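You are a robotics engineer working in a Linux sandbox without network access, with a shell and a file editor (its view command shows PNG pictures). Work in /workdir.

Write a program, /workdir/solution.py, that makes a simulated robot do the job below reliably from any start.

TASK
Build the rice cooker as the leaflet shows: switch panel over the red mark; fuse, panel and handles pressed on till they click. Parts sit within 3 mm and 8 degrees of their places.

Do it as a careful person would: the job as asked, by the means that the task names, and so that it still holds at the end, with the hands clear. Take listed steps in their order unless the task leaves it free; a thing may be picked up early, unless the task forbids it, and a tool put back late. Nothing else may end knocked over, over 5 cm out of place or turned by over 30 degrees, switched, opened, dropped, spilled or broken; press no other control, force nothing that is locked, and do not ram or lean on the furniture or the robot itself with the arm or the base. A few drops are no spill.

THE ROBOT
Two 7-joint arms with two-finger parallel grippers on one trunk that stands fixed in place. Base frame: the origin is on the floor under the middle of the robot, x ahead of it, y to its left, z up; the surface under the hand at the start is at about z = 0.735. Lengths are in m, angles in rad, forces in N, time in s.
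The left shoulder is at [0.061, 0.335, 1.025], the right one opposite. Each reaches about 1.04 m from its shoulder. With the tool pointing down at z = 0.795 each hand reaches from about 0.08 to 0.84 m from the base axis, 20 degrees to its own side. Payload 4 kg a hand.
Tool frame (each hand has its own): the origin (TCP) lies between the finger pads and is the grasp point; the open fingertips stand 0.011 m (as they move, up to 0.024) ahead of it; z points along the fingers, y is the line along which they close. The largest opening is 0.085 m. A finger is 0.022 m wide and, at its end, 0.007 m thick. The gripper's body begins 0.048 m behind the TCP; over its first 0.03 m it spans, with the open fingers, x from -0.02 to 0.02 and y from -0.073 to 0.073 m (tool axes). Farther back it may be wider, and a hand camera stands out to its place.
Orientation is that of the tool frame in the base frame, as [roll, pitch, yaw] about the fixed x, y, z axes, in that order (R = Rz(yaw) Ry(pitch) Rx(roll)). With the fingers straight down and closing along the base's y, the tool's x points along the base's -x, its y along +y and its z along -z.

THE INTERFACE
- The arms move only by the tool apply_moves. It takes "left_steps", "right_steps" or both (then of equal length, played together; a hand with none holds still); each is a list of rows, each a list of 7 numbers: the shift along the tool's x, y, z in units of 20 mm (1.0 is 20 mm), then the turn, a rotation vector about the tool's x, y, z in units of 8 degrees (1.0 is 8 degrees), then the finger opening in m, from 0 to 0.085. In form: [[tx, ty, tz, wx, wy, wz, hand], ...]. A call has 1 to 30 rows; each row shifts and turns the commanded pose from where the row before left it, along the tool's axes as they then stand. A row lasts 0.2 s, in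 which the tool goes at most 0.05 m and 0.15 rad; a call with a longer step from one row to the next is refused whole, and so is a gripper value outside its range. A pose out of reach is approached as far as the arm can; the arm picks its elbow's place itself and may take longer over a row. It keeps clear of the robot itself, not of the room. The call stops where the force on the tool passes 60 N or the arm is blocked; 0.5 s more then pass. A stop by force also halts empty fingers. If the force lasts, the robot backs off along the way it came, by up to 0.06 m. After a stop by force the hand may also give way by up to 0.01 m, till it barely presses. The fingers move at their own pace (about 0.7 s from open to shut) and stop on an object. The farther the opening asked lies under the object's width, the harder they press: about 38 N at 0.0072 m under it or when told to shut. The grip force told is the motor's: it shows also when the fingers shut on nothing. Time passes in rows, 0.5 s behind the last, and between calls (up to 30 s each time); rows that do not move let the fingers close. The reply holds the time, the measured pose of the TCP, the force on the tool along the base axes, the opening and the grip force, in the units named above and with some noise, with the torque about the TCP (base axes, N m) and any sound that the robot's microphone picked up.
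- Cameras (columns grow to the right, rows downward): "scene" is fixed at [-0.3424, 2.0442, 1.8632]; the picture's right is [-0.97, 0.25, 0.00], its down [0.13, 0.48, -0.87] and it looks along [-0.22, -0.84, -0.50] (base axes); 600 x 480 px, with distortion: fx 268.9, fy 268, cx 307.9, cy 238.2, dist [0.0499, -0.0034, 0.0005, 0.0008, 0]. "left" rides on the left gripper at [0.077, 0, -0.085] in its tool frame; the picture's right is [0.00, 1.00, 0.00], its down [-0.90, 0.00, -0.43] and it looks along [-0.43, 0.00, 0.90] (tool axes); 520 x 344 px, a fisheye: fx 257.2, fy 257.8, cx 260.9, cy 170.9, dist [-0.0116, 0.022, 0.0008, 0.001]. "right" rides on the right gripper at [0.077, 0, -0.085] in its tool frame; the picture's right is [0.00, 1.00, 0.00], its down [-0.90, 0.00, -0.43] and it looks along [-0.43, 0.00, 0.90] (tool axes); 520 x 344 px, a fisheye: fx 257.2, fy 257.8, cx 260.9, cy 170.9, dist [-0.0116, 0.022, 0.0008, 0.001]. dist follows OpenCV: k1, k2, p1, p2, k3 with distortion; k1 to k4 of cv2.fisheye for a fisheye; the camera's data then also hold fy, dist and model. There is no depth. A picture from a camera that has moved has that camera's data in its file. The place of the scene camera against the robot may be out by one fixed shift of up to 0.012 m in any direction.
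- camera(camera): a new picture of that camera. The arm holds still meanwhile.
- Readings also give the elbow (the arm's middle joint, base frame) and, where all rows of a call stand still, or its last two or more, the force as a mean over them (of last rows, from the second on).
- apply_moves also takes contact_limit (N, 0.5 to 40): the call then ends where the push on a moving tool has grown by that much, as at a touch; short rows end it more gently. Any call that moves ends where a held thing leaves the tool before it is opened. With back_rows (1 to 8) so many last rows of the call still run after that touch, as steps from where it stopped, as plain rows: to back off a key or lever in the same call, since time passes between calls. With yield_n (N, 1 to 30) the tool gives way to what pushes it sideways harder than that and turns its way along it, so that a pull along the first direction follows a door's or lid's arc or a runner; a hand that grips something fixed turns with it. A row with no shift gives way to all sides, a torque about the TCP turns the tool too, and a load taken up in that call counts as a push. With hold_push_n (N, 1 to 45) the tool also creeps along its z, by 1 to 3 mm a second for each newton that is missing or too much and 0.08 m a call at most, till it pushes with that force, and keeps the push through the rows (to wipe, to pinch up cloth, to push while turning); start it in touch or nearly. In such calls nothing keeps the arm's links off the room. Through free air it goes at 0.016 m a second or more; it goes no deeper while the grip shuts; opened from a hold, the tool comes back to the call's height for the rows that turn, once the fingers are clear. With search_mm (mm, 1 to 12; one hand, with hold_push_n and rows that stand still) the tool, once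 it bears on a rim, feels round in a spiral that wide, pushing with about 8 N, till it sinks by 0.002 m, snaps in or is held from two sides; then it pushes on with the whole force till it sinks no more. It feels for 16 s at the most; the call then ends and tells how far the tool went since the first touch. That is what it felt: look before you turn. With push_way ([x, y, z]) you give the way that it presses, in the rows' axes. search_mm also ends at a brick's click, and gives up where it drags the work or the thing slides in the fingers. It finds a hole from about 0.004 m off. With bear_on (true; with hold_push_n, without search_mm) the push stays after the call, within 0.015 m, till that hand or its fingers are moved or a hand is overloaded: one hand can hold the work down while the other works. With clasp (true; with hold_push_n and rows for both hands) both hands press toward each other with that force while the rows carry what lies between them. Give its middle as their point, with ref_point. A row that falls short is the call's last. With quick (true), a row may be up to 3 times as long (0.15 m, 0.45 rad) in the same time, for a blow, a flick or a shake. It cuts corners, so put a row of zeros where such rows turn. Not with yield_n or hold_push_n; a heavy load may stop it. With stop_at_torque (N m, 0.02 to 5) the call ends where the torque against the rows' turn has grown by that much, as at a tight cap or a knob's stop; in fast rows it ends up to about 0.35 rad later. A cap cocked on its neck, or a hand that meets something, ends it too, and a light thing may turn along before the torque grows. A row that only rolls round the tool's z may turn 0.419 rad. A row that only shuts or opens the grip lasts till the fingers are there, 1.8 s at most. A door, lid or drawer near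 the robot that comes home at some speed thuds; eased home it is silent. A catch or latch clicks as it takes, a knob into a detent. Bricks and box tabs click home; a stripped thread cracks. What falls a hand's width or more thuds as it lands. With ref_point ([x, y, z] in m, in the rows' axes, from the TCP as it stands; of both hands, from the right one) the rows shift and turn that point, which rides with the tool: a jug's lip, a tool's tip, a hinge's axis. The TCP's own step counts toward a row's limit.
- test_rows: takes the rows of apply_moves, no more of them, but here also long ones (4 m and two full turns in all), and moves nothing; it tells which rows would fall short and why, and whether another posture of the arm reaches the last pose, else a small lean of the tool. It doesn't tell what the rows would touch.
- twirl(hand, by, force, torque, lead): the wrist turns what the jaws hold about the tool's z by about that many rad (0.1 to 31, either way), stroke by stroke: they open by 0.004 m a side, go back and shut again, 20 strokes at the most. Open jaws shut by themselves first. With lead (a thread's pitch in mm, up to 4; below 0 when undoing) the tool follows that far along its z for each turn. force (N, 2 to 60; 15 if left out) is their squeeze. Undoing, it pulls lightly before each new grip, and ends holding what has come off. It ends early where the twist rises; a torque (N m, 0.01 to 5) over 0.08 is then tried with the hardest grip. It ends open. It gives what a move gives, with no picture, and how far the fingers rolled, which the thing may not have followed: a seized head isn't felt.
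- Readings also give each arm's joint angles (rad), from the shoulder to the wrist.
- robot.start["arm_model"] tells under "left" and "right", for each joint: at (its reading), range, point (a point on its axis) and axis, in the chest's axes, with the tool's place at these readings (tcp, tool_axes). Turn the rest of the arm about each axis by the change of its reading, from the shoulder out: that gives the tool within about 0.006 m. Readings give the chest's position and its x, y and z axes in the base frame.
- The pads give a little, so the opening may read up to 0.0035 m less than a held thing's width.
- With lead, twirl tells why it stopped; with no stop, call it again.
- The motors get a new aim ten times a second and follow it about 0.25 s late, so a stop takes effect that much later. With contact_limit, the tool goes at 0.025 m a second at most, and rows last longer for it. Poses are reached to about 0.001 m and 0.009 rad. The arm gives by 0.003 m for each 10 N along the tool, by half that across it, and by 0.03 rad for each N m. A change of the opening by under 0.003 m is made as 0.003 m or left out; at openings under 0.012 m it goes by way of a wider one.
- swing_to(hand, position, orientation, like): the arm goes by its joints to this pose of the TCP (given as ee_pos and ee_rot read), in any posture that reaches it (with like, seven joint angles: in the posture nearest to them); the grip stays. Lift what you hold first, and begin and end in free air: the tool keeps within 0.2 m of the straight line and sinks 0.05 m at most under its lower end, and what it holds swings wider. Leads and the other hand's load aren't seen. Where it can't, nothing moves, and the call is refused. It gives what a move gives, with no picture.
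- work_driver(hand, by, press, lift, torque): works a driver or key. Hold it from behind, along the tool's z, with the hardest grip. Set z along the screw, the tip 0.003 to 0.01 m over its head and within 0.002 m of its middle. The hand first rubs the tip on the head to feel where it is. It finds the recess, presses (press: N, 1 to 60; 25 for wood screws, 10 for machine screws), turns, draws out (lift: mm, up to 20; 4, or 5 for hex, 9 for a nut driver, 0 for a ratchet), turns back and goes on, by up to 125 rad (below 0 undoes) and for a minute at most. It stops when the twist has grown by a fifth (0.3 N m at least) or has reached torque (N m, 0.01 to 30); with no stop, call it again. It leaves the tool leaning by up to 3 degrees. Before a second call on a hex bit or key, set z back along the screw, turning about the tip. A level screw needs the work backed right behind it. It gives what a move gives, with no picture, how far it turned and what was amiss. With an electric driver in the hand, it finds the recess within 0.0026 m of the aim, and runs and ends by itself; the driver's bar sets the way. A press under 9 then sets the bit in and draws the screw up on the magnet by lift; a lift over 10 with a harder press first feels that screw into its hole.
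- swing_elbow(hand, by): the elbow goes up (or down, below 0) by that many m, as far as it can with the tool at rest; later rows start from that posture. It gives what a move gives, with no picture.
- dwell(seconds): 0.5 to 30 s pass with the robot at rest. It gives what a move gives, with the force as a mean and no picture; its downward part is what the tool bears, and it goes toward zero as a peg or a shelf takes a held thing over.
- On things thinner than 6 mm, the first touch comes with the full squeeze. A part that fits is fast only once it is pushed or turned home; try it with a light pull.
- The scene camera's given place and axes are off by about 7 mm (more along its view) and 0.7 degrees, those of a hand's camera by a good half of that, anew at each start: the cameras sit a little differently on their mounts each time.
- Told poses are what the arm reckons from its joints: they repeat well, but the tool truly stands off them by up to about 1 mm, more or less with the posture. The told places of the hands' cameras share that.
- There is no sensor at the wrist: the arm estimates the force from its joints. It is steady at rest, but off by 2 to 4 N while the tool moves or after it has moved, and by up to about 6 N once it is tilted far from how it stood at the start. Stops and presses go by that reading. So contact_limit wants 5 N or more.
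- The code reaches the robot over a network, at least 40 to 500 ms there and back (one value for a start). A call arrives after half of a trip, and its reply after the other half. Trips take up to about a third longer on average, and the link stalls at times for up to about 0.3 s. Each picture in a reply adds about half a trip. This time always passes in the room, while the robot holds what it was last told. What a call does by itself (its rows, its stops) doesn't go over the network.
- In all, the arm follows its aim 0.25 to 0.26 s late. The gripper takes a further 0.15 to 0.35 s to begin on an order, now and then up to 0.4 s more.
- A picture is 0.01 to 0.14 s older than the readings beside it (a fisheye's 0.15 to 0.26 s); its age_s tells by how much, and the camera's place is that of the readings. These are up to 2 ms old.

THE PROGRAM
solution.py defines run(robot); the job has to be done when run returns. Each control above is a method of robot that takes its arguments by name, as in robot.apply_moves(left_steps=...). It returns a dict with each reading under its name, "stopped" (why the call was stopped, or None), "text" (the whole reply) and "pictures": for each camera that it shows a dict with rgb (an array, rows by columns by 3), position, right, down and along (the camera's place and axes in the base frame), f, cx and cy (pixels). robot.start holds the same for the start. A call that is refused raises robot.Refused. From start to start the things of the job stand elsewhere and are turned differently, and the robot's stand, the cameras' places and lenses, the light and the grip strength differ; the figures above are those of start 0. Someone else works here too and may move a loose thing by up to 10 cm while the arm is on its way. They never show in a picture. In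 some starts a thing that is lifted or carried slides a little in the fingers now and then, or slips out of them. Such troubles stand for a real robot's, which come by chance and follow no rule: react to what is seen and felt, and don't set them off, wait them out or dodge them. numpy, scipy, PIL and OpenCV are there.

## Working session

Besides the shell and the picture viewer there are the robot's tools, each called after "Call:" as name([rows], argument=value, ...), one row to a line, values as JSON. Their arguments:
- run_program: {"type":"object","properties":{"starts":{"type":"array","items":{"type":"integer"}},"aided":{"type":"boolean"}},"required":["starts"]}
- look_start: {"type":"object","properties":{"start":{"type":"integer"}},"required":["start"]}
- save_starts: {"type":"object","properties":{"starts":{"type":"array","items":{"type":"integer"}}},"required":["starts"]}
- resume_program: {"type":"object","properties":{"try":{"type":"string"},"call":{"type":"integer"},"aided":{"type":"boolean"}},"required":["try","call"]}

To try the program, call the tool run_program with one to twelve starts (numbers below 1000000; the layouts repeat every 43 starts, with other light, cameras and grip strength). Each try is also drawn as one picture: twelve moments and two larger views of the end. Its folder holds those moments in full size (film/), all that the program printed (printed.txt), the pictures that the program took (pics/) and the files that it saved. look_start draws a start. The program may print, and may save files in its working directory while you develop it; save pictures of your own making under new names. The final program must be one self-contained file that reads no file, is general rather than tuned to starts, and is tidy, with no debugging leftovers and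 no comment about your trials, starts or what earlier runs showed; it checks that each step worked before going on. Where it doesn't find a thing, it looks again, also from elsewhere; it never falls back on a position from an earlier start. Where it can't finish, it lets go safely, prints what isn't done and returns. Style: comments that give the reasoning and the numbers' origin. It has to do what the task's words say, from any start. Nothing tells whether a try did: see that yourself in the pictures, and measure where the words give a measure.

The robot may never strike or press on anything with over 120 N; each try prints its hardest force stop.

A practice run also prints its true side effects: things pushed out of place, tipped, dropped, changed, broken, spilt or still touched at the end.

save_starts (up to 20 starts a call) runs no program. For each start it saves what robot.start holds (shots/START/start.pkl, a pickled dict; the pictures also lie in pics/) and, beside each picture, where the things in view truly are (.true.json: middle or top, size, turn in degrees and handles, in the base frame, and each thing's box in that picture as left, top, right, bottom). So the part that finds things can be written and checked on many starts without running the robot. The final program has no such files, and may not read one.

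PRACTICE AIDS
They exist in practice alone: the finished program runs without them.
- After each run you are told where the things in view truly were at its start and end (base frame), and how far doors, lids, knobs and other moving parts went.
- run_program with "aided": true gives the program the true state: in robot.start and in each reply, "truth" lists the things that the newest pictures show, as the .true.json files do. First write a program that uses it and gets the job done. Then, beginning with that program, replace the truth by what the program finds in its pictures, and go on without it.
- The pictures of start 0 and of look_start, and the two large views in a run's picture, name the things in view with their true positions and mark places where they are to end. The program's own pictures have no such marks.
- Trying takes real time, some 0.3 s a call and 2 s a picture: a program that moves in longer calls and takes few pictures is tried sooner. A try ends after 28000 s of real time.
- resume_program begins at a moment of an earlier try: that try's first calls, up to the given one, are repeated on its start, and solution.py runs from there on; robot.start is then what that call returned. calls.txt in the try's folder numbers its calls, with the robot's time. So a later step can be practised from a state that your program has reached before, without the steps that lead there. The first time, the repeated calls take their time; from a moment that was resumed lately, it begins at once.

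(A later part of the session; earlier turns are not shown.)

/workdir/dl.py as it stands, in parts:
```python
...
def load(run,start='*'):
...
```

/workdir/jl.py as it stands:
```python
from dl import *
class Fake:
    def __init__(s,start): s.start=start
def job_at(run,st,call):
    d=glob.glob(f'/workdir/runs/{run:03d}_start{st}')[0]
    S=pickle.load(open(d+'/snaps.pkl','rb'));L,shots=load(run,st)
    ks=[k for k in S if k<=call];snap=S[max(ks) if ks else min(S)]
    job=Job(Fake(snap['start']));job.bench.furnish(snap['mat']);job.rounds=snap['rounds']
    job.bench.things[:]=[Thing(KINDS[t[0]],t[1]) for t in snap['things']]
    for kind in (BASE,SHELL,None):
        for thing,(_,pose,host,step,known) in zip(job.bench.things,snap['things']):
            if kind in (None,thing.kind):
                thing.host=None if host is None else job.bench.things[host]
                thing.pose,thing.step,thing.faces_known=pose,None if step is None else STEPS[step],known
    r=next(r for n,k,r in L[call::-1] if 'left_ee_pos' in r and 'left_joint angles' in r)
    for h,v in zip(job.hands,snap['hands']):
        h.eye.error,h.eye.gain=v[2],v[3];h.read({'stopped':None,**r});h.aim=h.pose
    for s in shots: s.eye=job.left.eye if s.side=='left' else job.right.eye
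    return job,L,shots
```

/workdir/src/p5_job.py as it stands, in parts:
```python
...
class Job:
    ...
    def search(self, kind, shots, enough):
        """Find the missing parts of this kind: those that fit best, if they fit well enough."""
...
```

View /workdir/runs/054_start352/film.png

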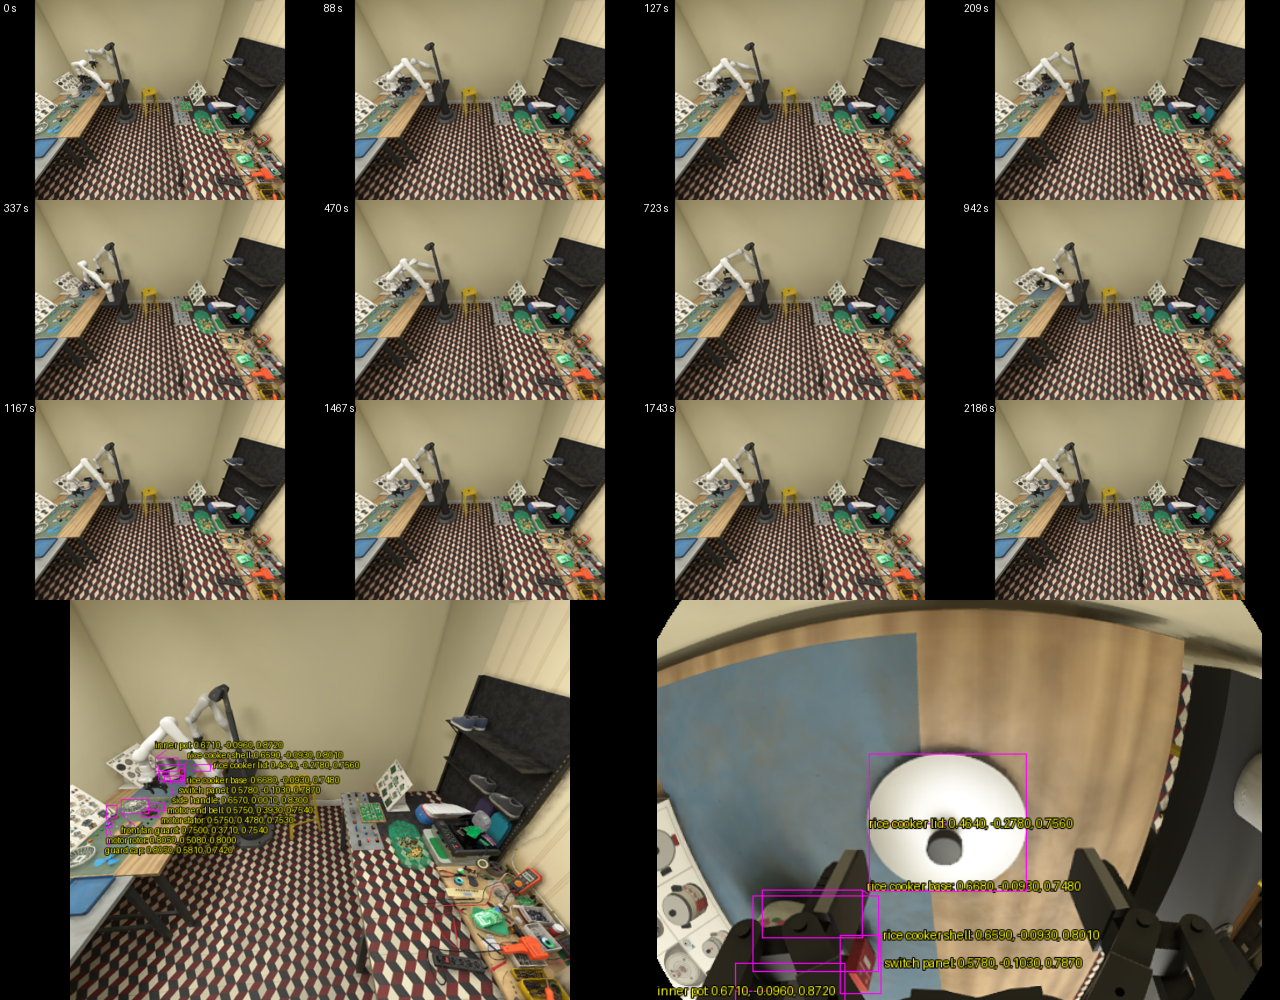

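View /workdir/runs/054_start362/film.png

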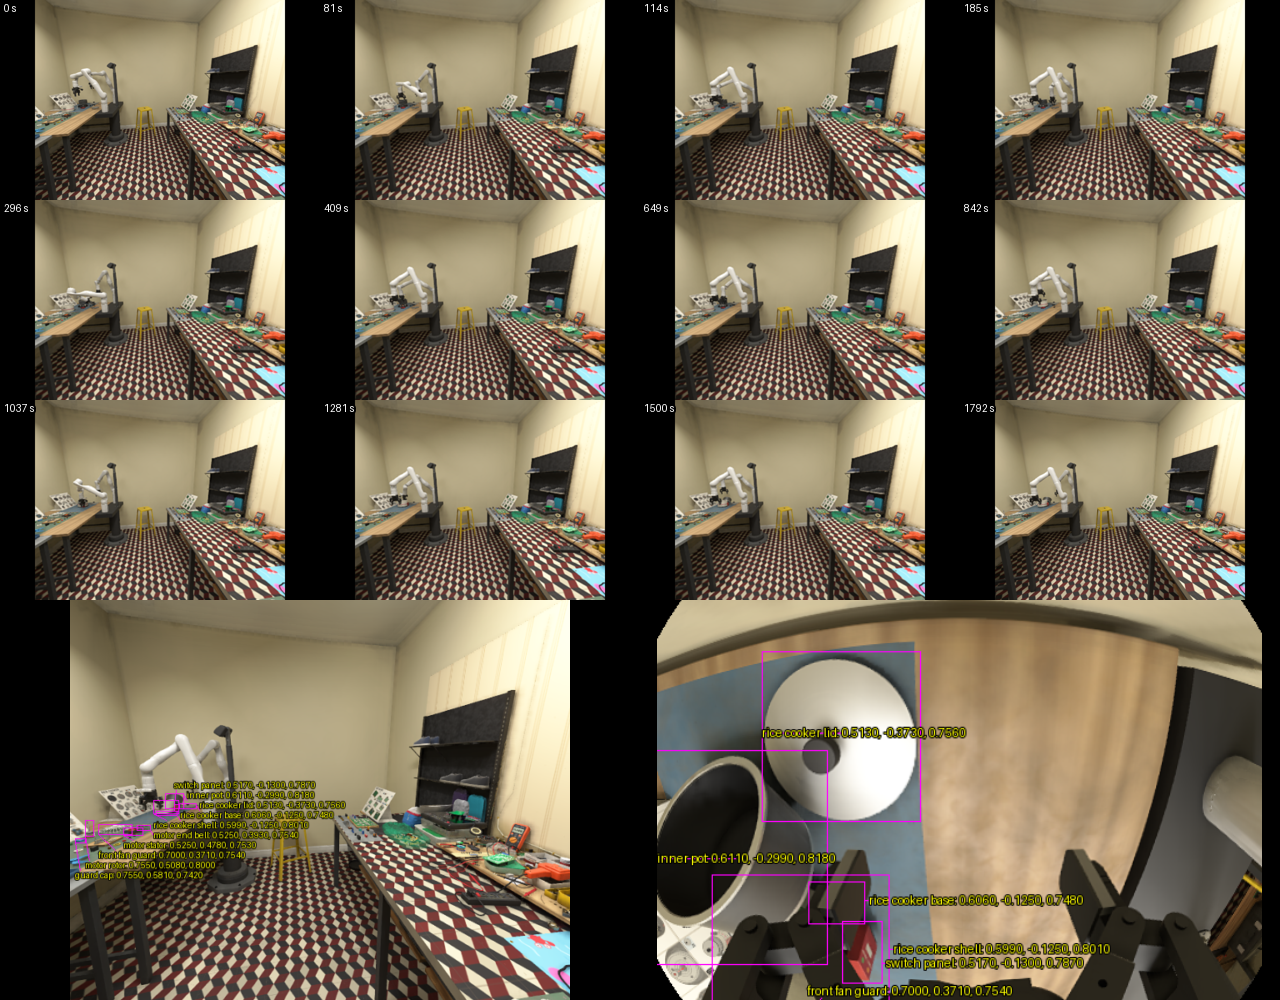

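```bash
cd /workdir && for f in runs/049*/dev.txt runs/05*/dev.txt; do echo -n "$(dirname $f | cut -c6-) "; grep "load pot" $f | head -2 | sed 's/.*load pot //; s/|.*tilt/ tilt/' | tr '\n' '|' ; grep -c "pot has slipped" $f; done | cut -c1-170; grep -h "has slipped" runs/04[5-9]*/dev.txt runs/05*/dev.txt | sort | uniq -c; ls -d runs/04[5-9]* runs/05* | wc -l; grep -n "POT" src/p1_shapes.py
```

```text
049_start288 0.88/191 d[-0.4 -0.7  1. ] r[0.7 0.1 0. ]  tilt 1|0.79/190 d[ 0.1 -0.4  0.4] r[ 0.5 -0.  -0. ]  tilt 0|0
049_start289 0.86/190 d[ 0.2  0.3 -0.7] r[-0.1 -0.1 -0. ]  tilt 0|0.74/191 d[ 0.2 -0.   0. ] r[0.1 0.  0. ]  tilt 0|0
049_start290 0.85/193 d[-0.2  2.7  2.3] r[-2.6 -0.1  0. ]  tilt 3|0.97/194 d[-0.1  0.9  0.5] r[-0.7 -0.   0. ]  tilt 1|0
049_start291 0.72/187 d[ 0.5 -4.5  4.1] r[ 3.8 -0.   0. ]  tilt 4|0.75/187 d[ 0.2 -0.8  0.6] r[0.7 0.1 0. ]  tilt 1|0
049_start292 0.85/193 d[ 1.3 -2.   1.6] r[1.8 0.  0. ]  tilt 2|0.80/194 d[ 0.1 -0.8  0.4] r[0.6 0.  0. ]  tilt 1|0
049_start293 0.76/193 d[ 0.1 -5.2  6.8] r[4.8 0.1 0. ]  tilt 5|0.86/195 d[-0.6 -6.1  5.7] r[ 5.2 -0.3 -0. ]  tilt 6|1
049_start301 0.80/187 d[-0.1 -0.1 -0.3] r[0.1 0.1 0. ]  tilt 0|0.78/188 d[ 0.2 -0.4  0.3] r[ 0.4 -0.  -0. ]  tilt 0|0
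049_start302 0.82/188 d[ 0.8  0.2 -0.4] r[-0.  0.  0.]  tilt 0|0.88/182 d[ 0.  -0.8  0.4] r[0.8 0.  0. ]  tilt 1|1
049_start303 0.84/193 d[ 0.4 -4.1  3.4] r[ 3.5 -0.  -0. ]  tilt 3|0.80/193 d[-0.  -6.   4.5] r[4.7 0.  0. ]  tilt 5|0
049_start304 0.82/187 d[ 0.6 -0.7  0.7] r[ 0.7 -0.  -0. ]  tilt 1|0.81/187 d[ 0.2 -0.5  0.4] r[0.5 0.1 0. ]  tilt 1|0
049_start305 0.89/192 d[ 1.2 -2.3  1.5] r[ 2.  -0.1 -0. ]  tilt 2|0.83/191 d[ 0.1 -0.6  0.2] r[0.5 0.1 0. ]  tilt 1|0
049_start306 0.77/190 d[ 0.3 -5.1  3.7] r[4.2 0.1 0. ]  tilt 4|0.77/189 d[ 0.2 -0.9  0.5] r[0.7 0.  0. ]  tilt 1|0
050_start307 0.86/194 d[ 0.6 -4.   2.9] r[3.4 0.2 0. ]  tilt 4|0.78/194 d[ 0.1 -0.7  0.2] r[ 0.6 -0.  -0. ]  tilt 1|0
050_start308 0.79/191 d[-0.1  0.3  0.4] r[-0.1  0.   0. ]  tilt 0|0.75/192 d[ 0.2 -0.   0.1] r[0. 0. 0.]  tilt 0|0
050_start309 0.79/189 d[-0.2 -4.   3.3] r[ 3.4 -0.1 -0. ]  tilt 4|0.98/189 d[ 0.2 -1.1  0.5] r[1.  0.1 0. ]  tilt 1|0
050_start310 0.78/195 d[ 0.2 -0.9  2. ] r[0.8 0.1 0. ]  tilt 1|0.73/194 d[-0.  -0.4  0.4] r[ 0.4 -0.1 -0. ]  tilt 1|0
050_start311 0.84/195 d[0.4 0.2 0.4] r[-0.1  0.   0. ]  tilt 0|0.73/194 d[ 0.1 -0.1  0.5] r[0.2 0.1 0. ]  tilt 0|0
050_start312 0.83/200 d[ 0.1 -2.1  1.6] r[1.8 0.1 0. ]  tilt 2|0.76/199 d[ 0.1 -0.5  0.5] r[0.5 0.  0. ]  tilt 1|0
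050_start313 0.76/193 d[ 0.1 -5.3  3.8] r[4.5 0.2 0. ]  tilt 5|0.81/193 d[ 0.2 -1.   0.7] r[0.8 0.1 0. ]  tilt 1|0
050_start314 0.87/191 d[-0.2 -3.1  2.1] r[ 2.7 -0.1 -0. ]  tilt 3|0.85/191 d[ 0.2 -0.7  0.5] r[ 0.6 -0.  -0. ]  tilt 1|0
050_start315 0.85/186 d[ 0.  -5.6  4.9] r[ 4.8 -0.1 -0. ]  tilt 5|0.77/187 d[ 0.3 -1.1  0.2] r[0.9 0.  0. ]  tilt 1|0
050_start316 0.66/193 d[ 0.3 -3.8  7.3] r[3.7 0.5 0.1]  tilt 4|0.79/193 d[ 0.2 -1.8 -1.5] r[ 1.2 -0.2 -0. ]  tilt 1|0
050_start317 0.75/195 d[ 0.9 -4.6  4. ] r[ 3.8 -0.2 -0. ]  tilt 4|0.77/194 d[ 0.2 -0.7  0.5] r[0.6 0.1 0. ]  tilt 1|0
050_start318 0.82/185 d[ 0.1 -4.1  3.7] r[3.5 0.1 0. ]  tilt 3|0.76/185 d[ 0.  -0.6  0.4] r[0.4 0.  0. ]  tilt 1|0
051_start319 0.72/196 d[ 0.1 -1.9  2.2] r[ 1.7 -0.1 -0. ]  tilt 2|0.74/197 d[ 0.1 -0.6  0.5] r[0.6 0.  0. ]  tilt 1|0
051_start320 0.81/190 d[-0.6 -5.6  4.6] r[ 4.7 -0.1 -0. ]  tilt 5|0.77/187 d[ 0.4 -1.   0.4] r[0.8 0.1 0. ]  tilt 1|0
051_start321 0
051_start322 0.73/197 d[ 0.4 -3.   3.1] r[2.5 0.  0. ]  tilt 3|0.71/197 d[ 0.1 -0.7  0.5] r[0.6 0.  0. ]  tilt 1|0
051_start323 0.72/192 d[-0.1 -1.3  1.9] r[1.2 0.1 0. ]  tilt 2|0.77/192 d[ 0.1 -0.6  0.6] r[0.5 0.1 0. ]  tilt 1|0
051_start324 0.84/190 d[ 0.8 -5.8  5.5] r[4.9 0.1 0. ]  tilt 5|0.78/189 d[ 0.2 -1.2  0.2] r[0.9 0.  0. ]  tilt 1|0
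051_start325 0.82/188 d[ 0.4  0.6 -0.4] r[-0.3 -0.2 -0. ]  tilt 0|0.82/188 d[ 0.3 -0.3  0.2] r[0.3 0.  0. ]  tilt 0|0
051_start326 0.85/193 d[ 0.3  0.6 -1.2] r[-0.4  0.2  0. ]  tilt 0|0.81/194 d[ 0.2 -0.2  0.1] r[ 0.2 -0.  -0. ]  tilt 1|0
051_start327 0.71/196 d[ 0.4 -3.1  3.1] r[2.7 0.1 0. ]  tilt 3|0.75/197 d[ 0.1 -0.7  0.5] r[ 0.6  0.  -0. ]  tilt 1|0
051_start328 0.85/189 d[-0.1 -9.3  7.2] r[7.5 0.4 0. ]  tilt 8|0.79/187 d[ 0.4 -1.8  0.8] r[1.4 0.2 0. ]  tilt 1|0
051_start329 0.87/195 d[-0.3 -1.   1.7] r[0.9 0.  0. ]  tilt 1|0.81/195 d[-0.  -0.4  0.4] r[0.4 0.  0. ]  tilt 1|0
051_start330 0.77/194 d[0.3 0.7 0.6] r[-0.5  0.1  0. ]  tilt 0|0.69/196 d[ 0.2 -4.6  6.8] r[4.1 0.2 0. ]  tilt 5|0
052_start321 0.82/193 d[ 0.2 -2.2  2.1] r[ 2.  -0.1 -0. ]  tilt 2|0.77/194 d[ 0.2 -0.7  0.5] r[0.6 0.  0. ]  tilt 1|0
052_start331 0
052_start332 0.87/196 d[-0.   0.6 -1.4] r[-0.3  0.   0. ]  tilt 0|0.76/196 d[ 0.1 -0.   0. ] r[0.1 0.  0. ]  tilt 0|0
052_start333 0.80/188 d[-0.4  3.7  3.7] r[-3.4 -0.2  0. ]  tilt 3|0.97/188 d[0.  1.2 0.6] r[-0.8  0.2 -0. ]  tilt 1|0
052_start334 0.80/197 d[ 0.1 -0.5  1. ] r[ 0.4 -0.2 -0. ]  tilt 0|0.80/197 d[ 0.1 -0.3  0.4] r[ 0.4 -0.  -0. ]  tilt 1|0
052_start335 0.84/192 d[ 0.6 -0.2  0. ] r[0.2 0.  0. ]  tilt 0|0.83/190 d[ 0.2 -0.8  0.6] r[0.7 0.  0. ]  tilt 1|0
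052_start336 0.76/196 d[-0.3  0.4  0.9] r[-0.2  0.2  0. ]  tilt 0|0.73/195 d[0.1 0.2 0.2] r[-0.1 -0.  -0. ]  tilt 1|0
052_start344 0.78/192 d[ 0.4 -1.7  1.2] r[ 1.6 -0.1 -0. ]  tilt 2|0.80/192 d[ 0.2 -0.6  0.5] r[0.5 0.1 0. ]  tilt 0|0
052_start345 0.77/191 d[ 0.3 -1.4  2. ] r[ 1.3 -0.  -0. ]  tilt 2|0.72/191 d[ 0.2 -0.5  0.5] r[0.4 0.1 0. ]  tilt 1|0
052_start346 0.85/194 d[ 0.  -1.3  1.4] r[1.3 0.  0. ]  tilt 2|0.77/193 d[ 0.1 -0.4  0.4] r[ 0.5 -0.  -0. ]  tilt 1|0
052_start347 0.85/188 d[ 0.5  0.6 -0.7] r[-0.4 -0.1 -0. ]  tilt 0|0.81/188 d[0.2 0.1 0. ] r[-0.  0.  0.]  tilt 0|0
052_start348 0.88/195 d[-0.  -2.6  2.9] r[2.3 0.  0. ]  tilt 3|0.78/196 d[ 0.2 -0.5  0.6] r[0.5 0.1 0. ]  tilt 0|0
053_start263 0.71/194 d[ 0.  -2.1  2.8] r[2.  0.1 0. ]  tilt 2|0.72/193 d[ 0.2 -0.6  0.7] r[0.4 0.2 0. ]  tilt 1|0
053_start272 0.83/191 d[ 0.  -2.9  2.1] r[2.5 0.1 0. ]  tilt 3|0.79/190 d[ 0.3 -0.8  0.5] r[0.7 0.  0. ]  tilt 1|0
053_start317 0.77/194 d[-0.2 -4.9  4.3] r[ 4.1 -0.2 -0. ]  tilt 5|0.77/192 d[ 0.2 -0.8  0.5] r[0.7 0.  0. ]  tilt 1|0
053_start331 0.83/187 d[ 0.8 -3.9  3.4] r[3.4 0.1 0. ]  tilt 4|0.74/189 d[ 0.2 -0.3  0.4] r[ 0.4 -0.  -0. ]  tilt 0|0
053_start349 0.74/193 d[-0.3 -1.4  1.4] r[1.2 0.1 0. ]  tilt 1|0.74/193 d[ 0.1 -0.5  0.5] r[0.5 0.  0. ]  tilt 1|0
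053_start350 0.85/188 d[ 0.3 -4.4  3.8] r[3.7 0.2 0. ]  tilt 4|0.79/190 d[ 0.1 -0.7  0.5] r[ 0.6  0.  -0. ]  tilt 1|0
054_start351 0.82/193 d[-0.3 -3.1  2.3] r[ 2.7 -0.2 -0. ]  tilt 3|0.77/194 d[ 0.2 -0.7  0.5] r[0.6 0.  0. ]  tilt 1|0
054_start352 0.73/188 d[-0.4 -7.4  6.1] r[ 6.2 -0.1 -0. ]  tilt 6|1
054_start353 0.82/192 d[ 0.3 -2.3  1.9] r[1.9 0.  0. ]  tilt 2|0.79/193 d[ 0.1 -0.6  0.4] r[ 0.5 -0.  -0. ]  tilt 1|0
054_start354 0.88/193 d[-0.5 -4.7  3.3] r[ 4.  -0.1 -0. ]  tilt 4|0.79/194 d[ 0.1 -0.9  0.5] r[0.7 0.1 0. ]  tilt 1|0
054_start355 0.86/193 d[ 1.4  0.3 -0.6] r[-0.2  0.2  0. ]  tilt 0|0.81/193 d[ 0.2 -0.4  0.4] r[0.4 0.  0. ]  tilt 1|0
054_start356 0.80/191 d[-0.  -2.5  2.4] r[ 2.2 -0.   0. ]  tilt 3|0.76/190 d[ 0.2 -0.7  0.7] r[0.6 0.1 0. ]  tilt 1|0
054_start357 0.83/190 d[-0.1 -0.  -0.1] r[0.1 0.  0. ]  tilt 1|0.79/189 d[ 0.1 -0.4  0.5] r[0.4 0.  0. ]  tilt 1|0
054_start358 0.75/187 d[ 0.4 -1.3  1.3] r[1.2 0.  0. ]  tilt 2|0.79/187 d[ 0.2 -0.7  0.6] r[0.6 0.1 0. ]  tilt 1|0
054_start359 0.82/186 d[-0.2 -2.6  2.6] r[2.3 0.1 0. ]  tilt 3|0.76/188 d[ 0.1 -0.6  0.6] r[0.5 0.1 0. ]  tilt 1|0
054_start360 0.83/197 d[ 0.8 -2.3  1.7] r[2.  0.1 0. ]  tilt 2|0.77/196 d[ 0.2 -0.7  0.6] r[0.6 0.1 0. ]  tilt 1|0
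054_start361 0.75/191 d[ 0.4 -2.2  2. ] r[1.9 0.1 0. ]  tilt 3|0.76/192 d[ 0.1 -0.4  0.6] r[0.4 0.1 0. ]  tilt 0|0
054_start362 0.81/194 d[ 0.1 -7.2 10.8] r[ 5.9 -0.1 -0. ]  tilt 6|1
      5 the heating plate has slipped out of the fingers; looking again
      4 the inner pot has slipped out of the fingers; looking again
      1 the lid has slipped out of the fingers; looking again
      1 the pot sensor has slipped out of the fingers; looking again
      5 the shell has slipped out of the fingers; looking again
      1 the side handle has slipped out of the fingers; looking again
      3 the switch arm has slipped out of the fingers; looking again
      2 the switch panel has slipped out of the fingers; looking again
      5 the thermal fuse has slipped out of the fingers; looking again
78
267:POT_TUBE = Tube(71.8, (7, 88), 68.7)
268:POT = Kind(
269:    "inner pot", [POT_TUBE, Tube(77, (86, 89.4), 70), Tube(69, (0, 10))],
271:    "dark", ROUND, under_flange(71.8, 86, 4.3, 8.4, 25), spare=24, release=11, flanked=[POT_TUBE])
279:COUNTS = {SHELL: 1, BASE: 1, POT: 1, LID: 1, PLATE: 1,
281:LARGE = [SHELL, BASE, POT, LID, PLATE]
284:SHOVES = {SHELL: (77 * MM, 68 * MM), POT: (68.7 * MM, 57 * MM), LID: (-15 * MM, 32 * MM)}
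302:BRIMS = {POT: obstacle("brim", Tube(82, (88, 89), 73)), LID: obstacle("brim", Tube(82, (9, 10), 73))}
```

```bash
cd /workdir && sed -n 150,404p src/p1_shapes.py; sed -n 1,83p src/p0_head.py
```

```text
        cloud = np.random.default_rng(0).uniform(self.low, self.high, (3000, 3))
        self.core = cloud[self.distance(cloud) < -0.5 * MM][:80]

    def distance(self, points):
        return np.min([solid.distance(points) for solid in self.solids], axis=0)


ROUND = 24
RED, GREEN = 0, 1
ON_SIDE, ON_END = turn(np.pi / 2 * X), turn(np.pi / 2 * Y)
HEADINGS = range(0, 360, 15)
PIN_CIRCLE = [polar(42, angle) for angle in (90, 210, 330)]
SOCKET = polar(44, 30)
THERMOSTAT = polar(44, 150)
FRONT_BLADE, FRONT_LEDGE = 91.8, 6      # radius of the blade, height of the ledge under it
SIDE_BLADE, SIDE_LEDGE = 95, 68


def pinch(x, y, degrees, width, cost=0):
    return Pinch(np.array([x, y, 0]) * MM, np.array([*polar(1, degrees), 0]), width * MM, cost)


def across(width):
    """Pinches through the axis of a round part."""
    return [pinch(0, 0, angle, width) for angle in HEADINGS if angle < 180]


def on_wall(inner, outer):
    """Pinches with one finger on either side of a ring."""
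    return [pinch(*polar((inner + outer) / 2, angle), angle, outer - inner) for angle in HEADINGS]


def under_flange(wall, flange, overhang, width, lean):
    """Pinches on a flanged rim. Upright pads would touch the flange alone, and the pot would
    swing about it; so they lean until the outer fingertip props the wall below."""
    pinches = []
    for angle in HEADINGS:
        out = np.array([*polar(1, angle), 0])
        direction = np.cos(lean * DEG) * out - np.sin(lean * DEG) * Z
        tip = wall * out + (flange - overhang / np.tan(lean * DEG)) * Z - width / 2 * direction
        pinches.append(Pinch(tip * MM, direction, width * MM, 0))
    return pinches


def patch(xs, ys, zs):
    return np.array(list(itertools.product(xs, ys, zs))) * MM


def block(name, length, width, height, colour, folds, **more):
    """Pinches through the middle, and 5 mm off it to keep the fingers farther from something.
    The edges are rounded, so they show 0.3 mm within the box."""
    box = Box((-length / 2, length / 2), (-width / 2, width / 2), (0, height))
    seen = Box(*np.add(box.spans, (0.3, -0.3)))
    pinches = [Pinch((height / 2 * Z + offset) * MM, axis, size * MM, 0.3 * offset.any())
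               for axis, size in ((X, length), (Y, width), (Z, height))
               for offset in (0 * X, *(5 * np.eye(3)), *(-5 * np.eye(3))) if offset @ axis == 0]
    return Kind(name, [box], [seen.edges()], colour, folds, pinches, **more)


# All sizes were triangulated from close pictures of the parts.
# The base's red mark, the shell's front ledge and the switch arm's bar point along -y.
SOCKET_BOX = Box((SOCKET[0] - 16.4, SOCKET[0] + 16.4), (SOCKET[1] - 9.4, SOCKET[1] + 9.4), (8, 14))
BASE = Kind(
    "base",
    [Tube(81, (0, 8)), Tube(81, (8, 16), 72), Tube(76.5, (16, 26), 72), Tube(4.8, (8, 26)),
     Tube(8, (8, 18.7), at=THERMOSTAT), *[Tube(3, (8, 18), at=pin) for pin in PIN_CIRCLE],
     SOCKET_BOX,
     Box((-9.5, -5.5), (-62, -50), (8, 18)), Box((5.5, 9.5), (-62, -50), (8, 18))],
    [circle(72.1, 25.9, polarity=-1), circle(72, 8.8, polarity=1), circle(81, 15.9),
     circle(3.6, 26, polarity=1), circle(8, 18.7, THERMOSTAT, 1),
     *[circle(2.2, 18, pin, 1) for pin in PIN_CIRCLE], SOCKET_BOX.top(1)],
    "dark", 1, across(9.6), bite=15)
POST_TUBE = Tube(7.6, (0, 22), 3.3)
POST = Kind("ceramic post", [POST_TUBE], [POST_TUBE.edges(), circle(3.4, 20.7)], "pale", ROUND,
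            across(15.2), bite=15, flanked=[POST_TUBE], flips=True, rests=[ON_SIDE])
LETTERS = patch(range(-10, 11), (-1.5, 0, 1.5), [16])
FUSE = block("thermal fuse", 26, 12, 16, "orange", 2, bite=8, rests=[ON_SIDE, ON_END],
             marks=[Mark(Z, LETTERS, LETTERS, RED, 0.17, 3 * MM)])
LEVER_FACES = [[circle(11, z), line((-4.5, -12, z), (-4.5, -67, z)), line((-4.5, -67, z), (4.5, -67, z)),
                line((4.5, -67, z), (4.5, -12, z))] for z in (0, 8)]
LEVER = Kind(
    "switch arm", [Tube(11, (0, 8), 5.5), Box((-4.5, 4.5), (-67, -9), (0, 8))],
    [*LEVER_FACES[1], circle(6.3, 8, polarity=-1)], "pale", 1,
    [pinch(0, -28, 0, 9), pinch(0, -42, 0, 9, 1), pinch(0, -55, 0, 9, 2), Pinch(4 * MM * Z, Z, 8 * MM, 0),
     *[pinch(0, 0, angle, 22, 2.5) for angle in (0, 15, -15)]], bite=6, sole=LEVER_FACES[0])
ON_EDGE = ON_END @ turn(5.6 * DEG * Z)        # the switch arm on the rim of its hub and the tip of its bar
SPRING_TUBE = Tube(8, (0, 12), 6)
SPRING = Kind("sensor spring", [SPRING_TUBE], [circle(8.05, z, polarity=1) for z in (1, 11.3)],
              "gold", ROUND, across(16), bite=9, flanked=[SPRING_TUBE], flips=True, rests=[ON_SIDE])
PIN_TOP = Kind("middle pin's top", [Tube(3.6, (9, 10))], [circle(3.6, 10, polarity=1)], "pale", ROUND)
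# A flat pad, 22 mm wide, meets the plate's bore 8.3 mm from its middle.
PLATE = Kind(
    "heating plate", [Tube(60, (11, 19), 13.8), *[Tube(3, (0, 11), at=pin) for pin in PIN_CIRCLE]],
    [circle(60.2, 19.3), circle(60, 11), circle(13.8, 18.3), *[circle(4.2, 19, pin) for pin in PIN_CIRCLE]],
    "pale", 3, on_wall(8.3, 60), bite=9, spare=8)
SENSOR_TUBE = Tube(12.4, (0, 16))
DOT = Mark(Z, patch((-6, 6), (-6, 6), [16]), patch((-1, 1), (-1, 1), [16]), GREEN, 0.3, 7 * MM)
DOT_AREA = patch(range(-4, 5, 2), range(-4, 5, 2), [16])
SENSOR = Kind("pot sensor", [SENSOR_TUBE], [SENSOR_TUBE.edges(), circle(3.8, 16, polarity=-1)], "pale",
              ROUND, across(24.8), bite=9, flanked=[SENSOR_TUBE], rests=[ON_SIDE], marks=[DOT])
SHELL_TUBE = Tube(81, (0, 100), 77)
LEDGES = [Box((-20.5, 20.5), (-100, -80), (0, FRONT_LEDGE)),
          *[Box((80 * s, 102 * s), (-15.3, 15.3), (SIDE_LEDGE - 4, SIDE_LEDGE)) for s in (-1, 1)]]
BLADES = [Box((-10, 10), (-FRONT_BLADE - 2, -FRONT_BLADE + 2), (FRONT_LEDGE, 20.6)),
          *[Box((x - 2.2, x + 2.2), (-10, 10), (SIDE_LEDGE, 78.6)) for x in (-SIDE_BLADE, SIDE_BLADE)]]
SHELL = Kind(
    "shell", [SHELL_TUBE, *LEDGES, *BLADES],
    [circle(81, 100, polarity=1), circle(77, 99.7, polarity=-1), circle(81, 0), circle(77, 1),
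     *[box.top(-1) for box in LEDGES], *[box.top(1) for box in BLADES]],
    "pale", 1, on_wall(76.2, 81), bite=20, spare=20, flanked=[SHELL_TUBE])
LAMPS = Mark(-Y, patch((-12, -10, 10, 12), [-8], (46, 48)), patch((-19, -2, 2, 19), [-8], (46, 48)),
             GREEN, 0.4, 8 * MM)
# Seen at a slant, the slot's lit wall is as bright as the face; only a strip of it is dark.
SLOT = Mark(-Z, patch((-19, -17, 17, 19), [0], [0]), patch((-7, -3, 3, 7), [0], [0]),
            RED, 0.24, 8 * MM, 0, np.arange(-3, 4) * MM)
PANEL = block("switch panel", 46, 16, 56, "red", 1, bite=20, rests=[ON_SIDE, ON_END], marks=[LAMPS, SLOT])
HANDLE = block("side handle", 46, 22, 17, "dark", 2, bite=11, rests=[ON_SIDE, ON_END], marks=[SLOT])
POT_TUBE = Tube(71.8, (7, 88), 68.7)
POT = Kind(
    "inner pot", [POT_TUBE, Tube(77, (86, 89.4), 70), Tube(69, (0, 10))],
    [circle(76.8, 89.4, polarity=1), circle(68.8, 88, polarity=-1), circle(72, 8), circle(68.9, 9.9)],
    "dark", ROUND, under_flange(71.8, 86, 4.3, 8.4, 25), spare=24, release=11, flanked=[POT_TUBE])
KNOB_TUBE = Tube(15, (31, 42))
LID = Kind(
    "lid", [Tube(66, (0, 8)), Tube(78, (8, 10.6)), Tube(55, (10, 17)), Tube(30, (17, 22)),
            Tube(7, (22, 31)), KNOB_TUBE],
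    [circle(78, 10.2), circle(15.2, 42)], "pale", ROUND, across(30), bite=12, spare=16,
    flanked=[KNOB_TUBE])

COUNTS = {SHELL: 1, BASE: 1, POT: 1, LID: 1, PLATE: 1,
          PANEL: 1, FUSE: 1, LEVER: 1, HANDLE: 2, SENSOR: 1, SPRING: 1, POST: 3}
LARGE = [SHELL, BASE, POT, LID, PLATE]
# Where the shut fingers push the parts that have play in their seats: the radius of the face (a
# wall from inside, the knob from outside) and a height so low that the part slides and does not tip.
SHOVES = {SHELL: (77 * MM, 68 * MM), POT: (68.7 * MM, 57 * MM), LID: (-15 * MM, 32 * MM)}
FLOORS = {BASE: 8 * MM, PLATE: 19 * MM}       # level faces on which a dropped part may come to lie


def obstacle(name, *solids):
    return Kind(name, solids, [solid.edges() for solid in solids], None, 1)


# The furniture keeps its place around the middle of the blue mat (x ahead, y to the left).
MAT_HALF = np.array([185, 350]) * MM
WALL = obstacle("wall", Box((-700, 700), (-500, -385), (-100, 900)))
NEXT_PLACE = obstacle("parts of the next workplace", Box((-160, 400), (400, 1000), (0, 18)),
                      Box((-160, 400), (432, 1000), (0, 70)), Tube(95, (0, 45), at=(85, 476)))
LEAFLET = obstacle("leaflet", Box((0, 60), (-215, 215), (0, 340)))
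LEAFLET_ON_MAT = frame((178 * MM, 0, 0), turn(37 * DEG * Y))
IDLE_HAND = obstacle("other hand", Tube(105, (-30, 400)))
# The bright brims of pot and lid are easily taken for the shell's rim in their shadow,
# so they count as hiding what lies within 5 mm of them.
BRIMS = {POT: obstacle("brim", Tube(82, (88, 89), 73)), LID: obstacle("brim", Tube(82, (9, 10), 73))}


class Thing:
    """A part or a piece of furniture. Once it is mounted, it goes along with its host."""

    def __init__(self, kind, pose):
        self.kind, self.faces_known = kind, not kind.marks
        self.join(None, None, pose)

    def join(self, host, step, pose):
        """From now on it sits on this host, or on none, by this step of the leaflet."""
        self.host, self.step = host, step
        self.pose = pose

    @property
    def pose(self):
        return self.host.pose @ self._pose if self.host else self._pose

    @pose.setter
    def pose(self, pose):
        self._pose = inverse(self.host.pose) @ pose if self.host else pose

    @property
    def middle(self):
        return carry(self.pose, self.kind.middle)

    def distance(self, points):
        return self.kind.distance(carry(inverse(self.pose), points))

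    def hit(self, eye, rays):
        eye, rays = carry(inverse(self.pose), eye), rays @ self.pose[:3, :3]
        enter, leave = slab(self.kind.low, self.kind.high, eye, rays)
        near, length = enter.max(1) < leave.min(1), np.full(len(rays), np.inf)
        if near.any():
            length[near] = np.min([solid.hit(eye, rays[near]) for solid in self.kind.solids], axis=0)
        return length


def resting(kind, x, y, heading, rest=np.eye(3), floor=BENCH_Z):
    """The pose of a part that rests at the height of the floor, with its middle over x, y."""
    axes = turn(heading * Z) @ rest
    middle = axes @ kind.middle
    return frame((x - middle[0], y - middle[1], floor - (kind.skin @ axes[2]).min()), axes)


# ---------------------------------------------------------------- the gripper

CAMERA = np.array([0.077, 0, -0.085])         # in the tool frame, as the task gives it
MOUNT = frame(CAMERA, turn(-25.5 * DEG * Y) @ turn(90 * DEG * Z))
WRIST = 0.31                                  # from the tool point back to the wrist's middle
PAD = 11 * MM                                 # half a finger's width


def tip_ahead(opening):
    """How far the fingertips stand ahead of the tool point: they swing on 57.5 mm links,
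    from 11 mm when open to 24 mm when shut."""
    return np.sqrt(0.0575 ** 2 - (opening / 2 - 0.0055) ** 2) - 0.033


def pad_edges(side):
    """The edges of one open finger's pad that the hand's own camera sees."""
    return np.vstack([line((-10.6, 42.6 * side, -24), (-10.6, 42.6 * side, 6), side),
                      line((-8, 42.6 * side, 9.9), (8, 42.6 * side, 9.9), side),
                      line((11, 44 * side, -26), (11, 44 * side, 6), -side),
                      line((11, 49.2 * side, -26), (11, 49.2 * side, -3), side),
                      line((11, 44 * side, 6.5), (11, 49 * side, 6.5), side),
                      line((11, 44 * side, -27.2), (11, 49 * side, -27.2), side)])


PADS = Kind("pads", [Box((-8, 8), (45 * side, 48 * side), (-24, 5)) for side in (-1, 1)],
            [pad_edges(side) for side in (-1, 1)], None, 1)


@cache
def hand_balls(opening):
    """Balls (x, y, z, radius) that cover the hand, measured in pictures of one hand by the other.
    The fingers are bare points; all the rest is made some 4 mm too large."""
    half, tip = opening / 2 / MM, tip_ahead(opening) / MM
    balls = [(x, side * (half + y), tip - back, 0)
             for side in (-1, 1) for x in (-11, -4, 4, 11)
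             for back, thick in ((0, 7), (5, 9), (11, 11), (18, 13), (26, 14), (36, 15))
             for y in (0, thick)]
    for side, x in itertools.product((-1, 1), (-9, 9)):
        balls += [(x, side * (half + y), tip - 50, 12) for y in (8, 24)]
        balls += [(x, side * y, z, 14) for y, z in ((half / 2 + 42, -58), (60, -80), (30, -60))]
    balls += [(x, y, -60, 13) for x in (-9, 9) for y in (-12, 12)]
    balls += [(0, 0, -85, 30), (-43, -10, -92, 18), (-43, 10, -92, 18), (-43, 0, -108, 22),
              (82, 0, -98, 27), (55, 0, -115, 18), (60, -25, -148, 29), (60, 25, -148, 29)]
    balls += [(0, 0, z, 44) for z in (-125, -160, -195)]
    balls += [(0, 0, z, 56) for z in (-235, -275, -310)]
    return np.array(balls) * MM


def hand_screens(opening):
    """Boxes that hide from the hand's camera what the fingers and their links hide."""
    half, tip = opening / 2 / MM, tip_ahead(opening) / MM
    boxes = [Box((-21, 21), (-78, 78), (-100, tip - 52))]
    for side in (-1, 1):
        boxes += [Box((-12.5, 12.5), (side * half, side * (half + 15)), (tip - 40, tip + 1.5)),
                  Box((-21, 21), (side * (half - 3), side * (half + 36)), (-60, tip - 36))]
    return boxes

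"""Build the rice cooker of the leaflet, part by part.

The program keeps a model of the bench: every part is a few boxes and tubes with a pose.
The hand cameras find the parts by their outlines and colours, and each pose is fitted
anew just before the part is gripped or something is put on it. A small planner chooses
hand, grip and way so that nothing is touched; a part that lies on its side, or that no
single grip can bring to its seat, is first stood on a free spot of the bench. Every part
is seen in its seat, or heard to click, before the next one is fetched. After any mishap the
whole bench is looked over again and the step begins anew.

Lengths are in metres (MM turns millimetres into them), poses are 4 x 4 matrices in the
robot's base frame.
"""
import heapq
import itertools
from collections import Counter, namedtuple
from contextlib import contextmanager, suppress
from functools import cache, cached_property

import cv2
import numpy as np
from numpy.linalg import inv as inverse
from scipy.spatial.transform import Rotation

MM = 0.001
DEG = np.pi / 180
X, Y, Z = np.eye(3)
BENCH_Z = 0.735                       # the top of the bench, as the task gives it


class Trouble(Exception):
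    """A step did not come off; the text says what was seen or felt."""


# ---------------------------------------------------------------- poses

def turn(vector):
    """The rotation matrix of a rotation vector."""
    return cv2.Rodrigues(np.asarray(vector, float))[0]


def turn_vector(matrix):
    return Rotation.from_matrix(matrix).as_rotvec()


def frame(origin=(0, 0, 0), axes=np.eye(3)):
    pose = np.eye(4)
    pose[:3, :3], pose[:3, 3] = axes, origin
    return pose


def spin(angle):
    return frame(axes=turn(angle * Z))


def raised(pose, height):
    return frame(height * Z) @ pose


def carry(pose, points):
    """Points given in the pose's own axes, in the outer frame."""
    return points @ pose[:3, :3].T + pose[:3, 3]


def nudged(pose, step, axes, pivot):
    """The pose shifted by step[:3] and turned about the pivot by step[3:], both in these axes."""
    rotation = turn(axes @ step[3:])
    return frame(pivot - rotation @ pivot + axes @ step[:3], rotation) @ pose


def apart(a, b):
    """The distance and the angle between two poses."""
    cosine = (np.trace(a[:3, :3].T @ b[:3, :3]) - 1) / 2
    return np.linalg.norm(a[:3, 3] - b[:3, 3]), np.arccos(np.clip(cosine, -1, 1))


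def unit(vectors):
    return vectors / (np.linalg.norm(vectors, axis=-1, keepdims=True) + 1e-12)


def polar(radius, degrees):
    return radius * np.cos(degrees * DEG), radius * np.sin(degrees * DEG)
```

```bash
cd /workdir && python - <<'EOF'
from jl import *
import cv2
ims=[]
for st,calls in ((352,(739,744,755,757)),(362,(715,720,731,735))):
    L,shots=load(54,st)
    row=[]
    for c in calls:
        s=min(shots,key=lambda s:abs(s.call-c));row.append(s.rgb);print(st,s.call,s.side,[(t['centre'],t['tilt'],t['yaw']) for t in s.truth if t['name']=='inner pot'])
    ims.append(row)
    c0=calls[0]
    for i in range(c0,c0+11):
        n,k,r=L[i]
        if 'right_ee_pos' in r: print(' ',i,n,len(k.get('right_steps',[])),r['time_s'],np.round(r['right_ee_pos'],3),r['right_opening'],r['right_grip_force'],r['right_ft_force'],r.get('heard'),r['stopped'])
rows=[np.hstack(ims[0][:2]),np.hstack(ims[0][2:]),np.hstack(ims[1][:2]),np.hstack(ims[1][2:])]
cv2.imwrite('v/a.png',np.vstack(rows)[...,::-1])
EOF
```

```text
352 739 right [([0.74, -0.359, 0.78], 0, -85.0)]
352 744 right [([0.736, -0.356, 0.791], 6, -85.0)]
352 755 right [([0.671, -0.096, 0.872], 33, -83.0)]
352 757 right [([0.671, -0.096, 0.872], 33, -83.0)]
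  740 apply_moves 4 1384.8 [ 0.685 -0.303  0.866] 0.0323 0.1 [-2.2, -1.1, 0.3] None None
  741 apply_moves 10 1387.5 [ 0.684 -0.302  0.835] 0.0323 0.1 [-2.2, -1.8, 0.8] None None
  742 apply_moves 2 1389.2 [ 0.684 -0.303  0.837] 0.0077 30.1 [-2.9, -2.0, 0.1] None None
  743 apply_moves 8 1391.5 [ 0.684 -0.302  0.856] 0.0077 29.4 [-1.8, -0.7, -3.1] None None
  745 apply_moves 3 1394.0 [ 0.684 -0.302  0.976] 0.0077 29.9 [-1.9, -0.9, -2.0] None None
  746 apply_moves 7 1396.4 [ 0.605 -0.043  0.977] 0.0 22.2 [-0.8, -2.0, -0.8] None stopped in row 7 (right hand): the held thing left the tool; the commanded pose is now the measured one
  747 dwell 0 1399.1 [ 0.605 -0.043  0.977] 0.0 22.9 [-0.8, -2.0, -0.5] None None
362 715 right [([0.715, -0.36, 0.78], 0, -90.0)]
362 720 right [([0.714, -0.358, 0.787], 6, -90.0)]
362 730 right [([0.611, -0.299, 0.818], 56, -111.0)]
362 735 left [([0.611, -0.299, 0.818], 56, -111.0)]
  716 apply_moves 4 1278.0 [ 0.66  -0.303  0.866] 0.0323 0.1 [0.8, 0.5, -1.4] None None
  717 apply_moves 10 1280.7 [ 0.66  -0.303  0.836] 0.0323 0.1 [1.9, 1.3, 1.5] None None
  718 apply_moves 2 1282.3 [ 0.659 -0.303  0.836] 0.0082 42.9 [1.4, 1.1, 1.5] None None
  719 apply_moves 7 1284.3 [ 0.659 -0.303  0.856] 0.0075 42.6 [1.1, -0.5, -1.0] None None
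  721 apply_moves 4 1286.5 [ 0.658 -0.303  0.99 ] 0.0027 38.1 [-0.4, -0.3, -3.0] None None
  722 dwell 0 1289.2 [ 0.659 -0.303  0.991] 0.0027 38.0 [1.0, 1.6, -3.2] None None
  725 apply_moves 14 1293.0 [ 0.419 -0.21   0.975] 0.0847 0.1 [1.1, 0.4, -0.4] None None
```

View /workdir/v/a.png

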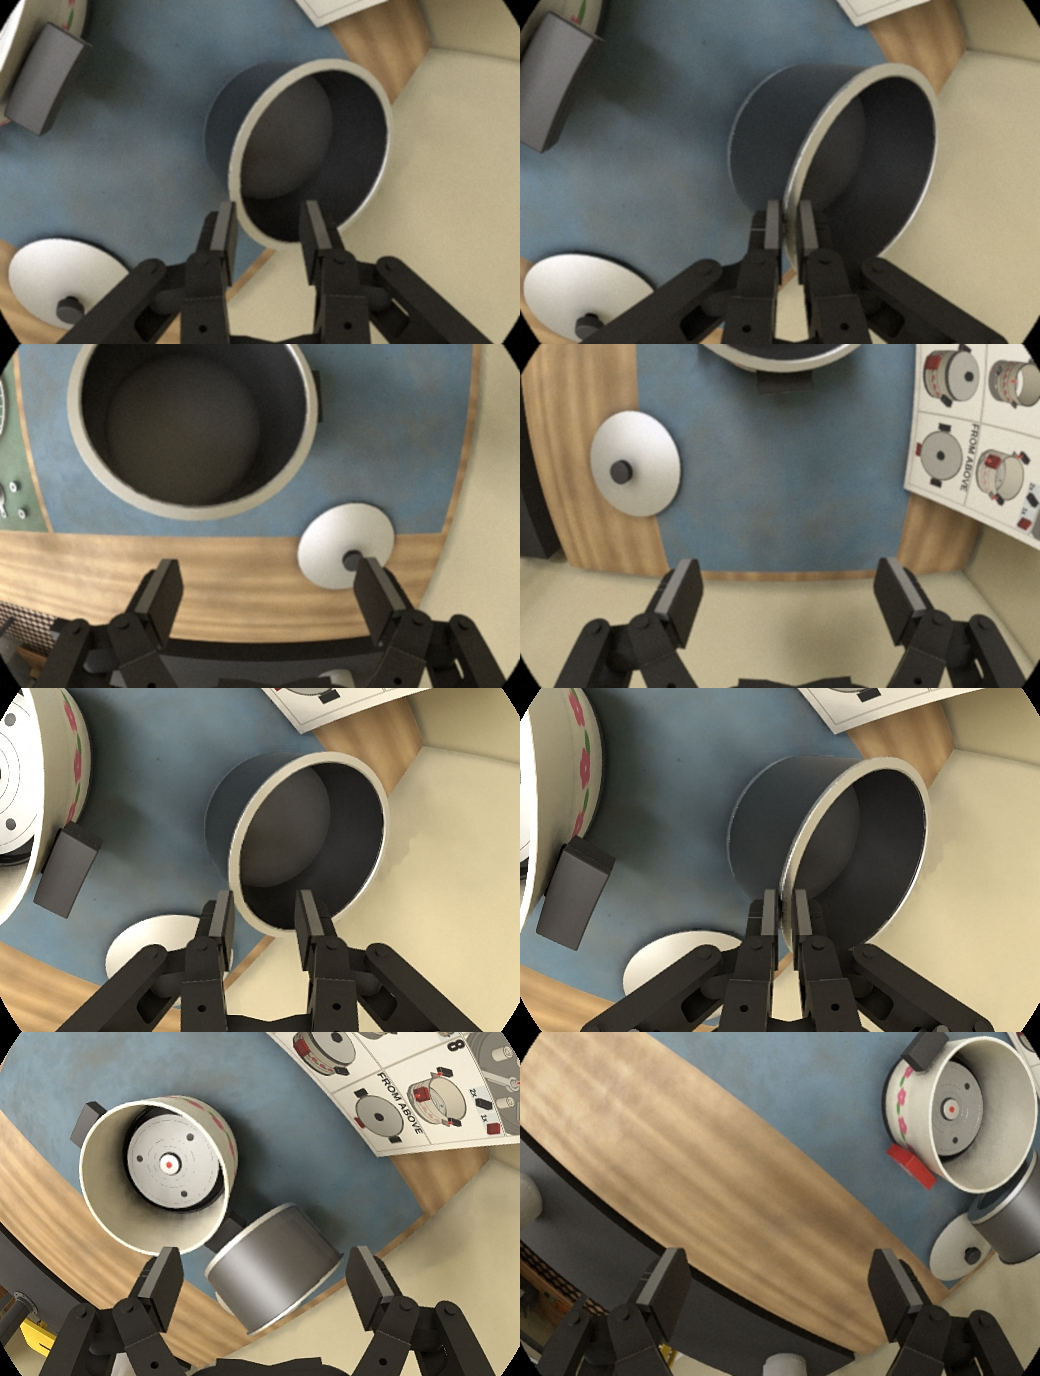

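```bash
cd /workdir && grep -n "looking again\|slide [1-9]" runs/054_start352/dev.txt | head -5 | cut -c1-120; echo; grep -n "looking again\|slide [1-9]" runs/054_start362/dev.txt | head -5 | cut -c1-120
python - <<'EOF'
from jl import *
L,shots=load(54,362)
for i in range(720,731):
    n,k,r=L[i]
    print(i,n,r.get('time_s'),r.get('right_ee_pos'),r.get('right_opening'),r.get('right_ft_force'),r.get('heard'),[(t['centre'],t['tilt']) for t in r.get('truth',[]) if t['name']=='inner pot'] if n=='camera' else '')
import cv2
s=[s for s in shots if 720<s.call<731]
print([(x.call,x.side) for x in s])
cv2.imwrite('v/a.png',np.hstack([x.rgb for x in s if x.side=='right'][:2])[...,::-1])
EOF
python - <<'EOF'
# slides seen with large loads: second look vs first look, along the fingers
import glob,re,collections
ev=collections.defaultdict(list)
for f in sorted(glob.glob('/workdir/runs/04[5-9]*/dev.txt')+glob.glob('/workdir/runs/05*/dev.txt')):
    for l in open(f):
        m=re.search(r'load (shell|lid|plate|panel) .*? d\[(.*?)\] r\[(.*?)\]',l)
        if m:
            d=[float(x) for x in m[2].split()]
            if abs(d[2])>2.2: ev[f[14:26]].append((m[1],d[2]))
        if 'slipped' in l: ev[f[14:26]].append(l.split(' has')[0].split()[-1].upper())
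for k,v in ev.items(): print(k,v)
EOF
```

```text
46:the thermal fuse has slipped out of the fingers; looking again
200:  slide 1
249:the switch panel has slipped out of the fingers; looking again
318:the inner pot has slipped out of the fingers; looking again
325:the inner pot is not in sight; looking again

105:the fingers met something over the heating plate; looking again
307:the inner pot has slipped out of the fingers; looking again
314:the inner pot is not in sight; looking again
321:the inner pot is not in sight; looking again
328:the inner pot is not in sight; looking again
720 camera None None None None None [([0.714, -0.358, 0.787], 6)]
721 apply_moves 1286.5 [0.6584, -0.3033, 0.9902] 0.0027 [-0.4, -0.3, -3.0] None 
722 dwell 1289.2 [0.6586, -0.3034, 0.9907] 0.0027 [1.0, 1.6, -3.2] None 
723 camera None None None None None [([0.668, -0.314, 0.882], 58)]
724 camera None None None None None [([0.668, -0.314, 0.882], 58)]
725 apply_moves 1293.0 [0.4191, -0.2104, 0.9748] 0.0847 [1.1, 0.4, -0.4] None 
726 camera None None None None None [([0.611, -0.299, 0.818], 56)]
727 apply_moves 1294.8 [0.5799, -0.3401, 0.9743] 0.0847 [2.9, 1.3, -1.3] None 
728 camera None None None None None [([0.611, -0.299, 0.818], 56)]
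729 apply_moves 1297.1 [0.6889, -0.1997, 0.9739] 0.0847 [2.4, 1.1, -0.9] None 
730 camera None None None None None [([0.611, -0.299, 0.818], 56)]
[(723, 'left'), (724, 'right'), (726, 'right'), (728, 'right'), (730, 'right')]
045_start278 [('shell', 3.0), 'HANDLE']
045_start280 ['SHELL']
045_start284 ['SHELL']
045_start285 [('shell', 2.7)]
046_start264 [('shell', 2.8)]
049_start289 [('shell', 2.7)]
049_start293 [('shell', 2.3), 'POT']
049_start301 ['FUSE']
049_start302 [('panel', 5.3), 'POT']
049_start303 [('plate', 3.1), 'SHELL', ('panel', 6.7)]
049_start305 ['ARM', ('plate', 4.3)]
049_start306 ['SHELL', 'SHELL', ('shell', 2.3)]
050_start307 [('shell', 2.4)]
050_start309 [('shell', 2.4)]
050_start315 [('shell', 2.8), ('shell', 3.0), ('panel', 2.4), 'PANEL']
050_start316 ['PLATE', ('shell', 2.5)]
050_start317 [('shell', 4.0)]
051_start322 [('panel', 5.0)]
051_start324 ['FUSE']
051_start328 [('plate', 2.6), ('shell', 2.7)]
051_start330 [('panel', 3.1)]
052_start331 ['PLATE', 'PLATE', ('plate', -2.3), 'PLATE']
052_start333 [('shell', 2.4)]
052_start334 [('shell', 2.3)]
052_start348 ['PLATE']
053_start263 [('panel', 2.4)]
053_start317 ['FUSE', 'SENSOR', 'LID']
053_start350 ['FUSE']
054_start351 ['ARM', 'ARM', ('shell', 2.5)]
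054_start352 ['FUSE', ('shell', 8.7), 'PANEL', 'POT']
054_start355 [('shell', 2.3)]
054_start356 [('shell', 2.4)]
054_start357 [('panel', 8.6)]
054_start360 [('shell', 2.7)]
054_start362 ['POT']
```

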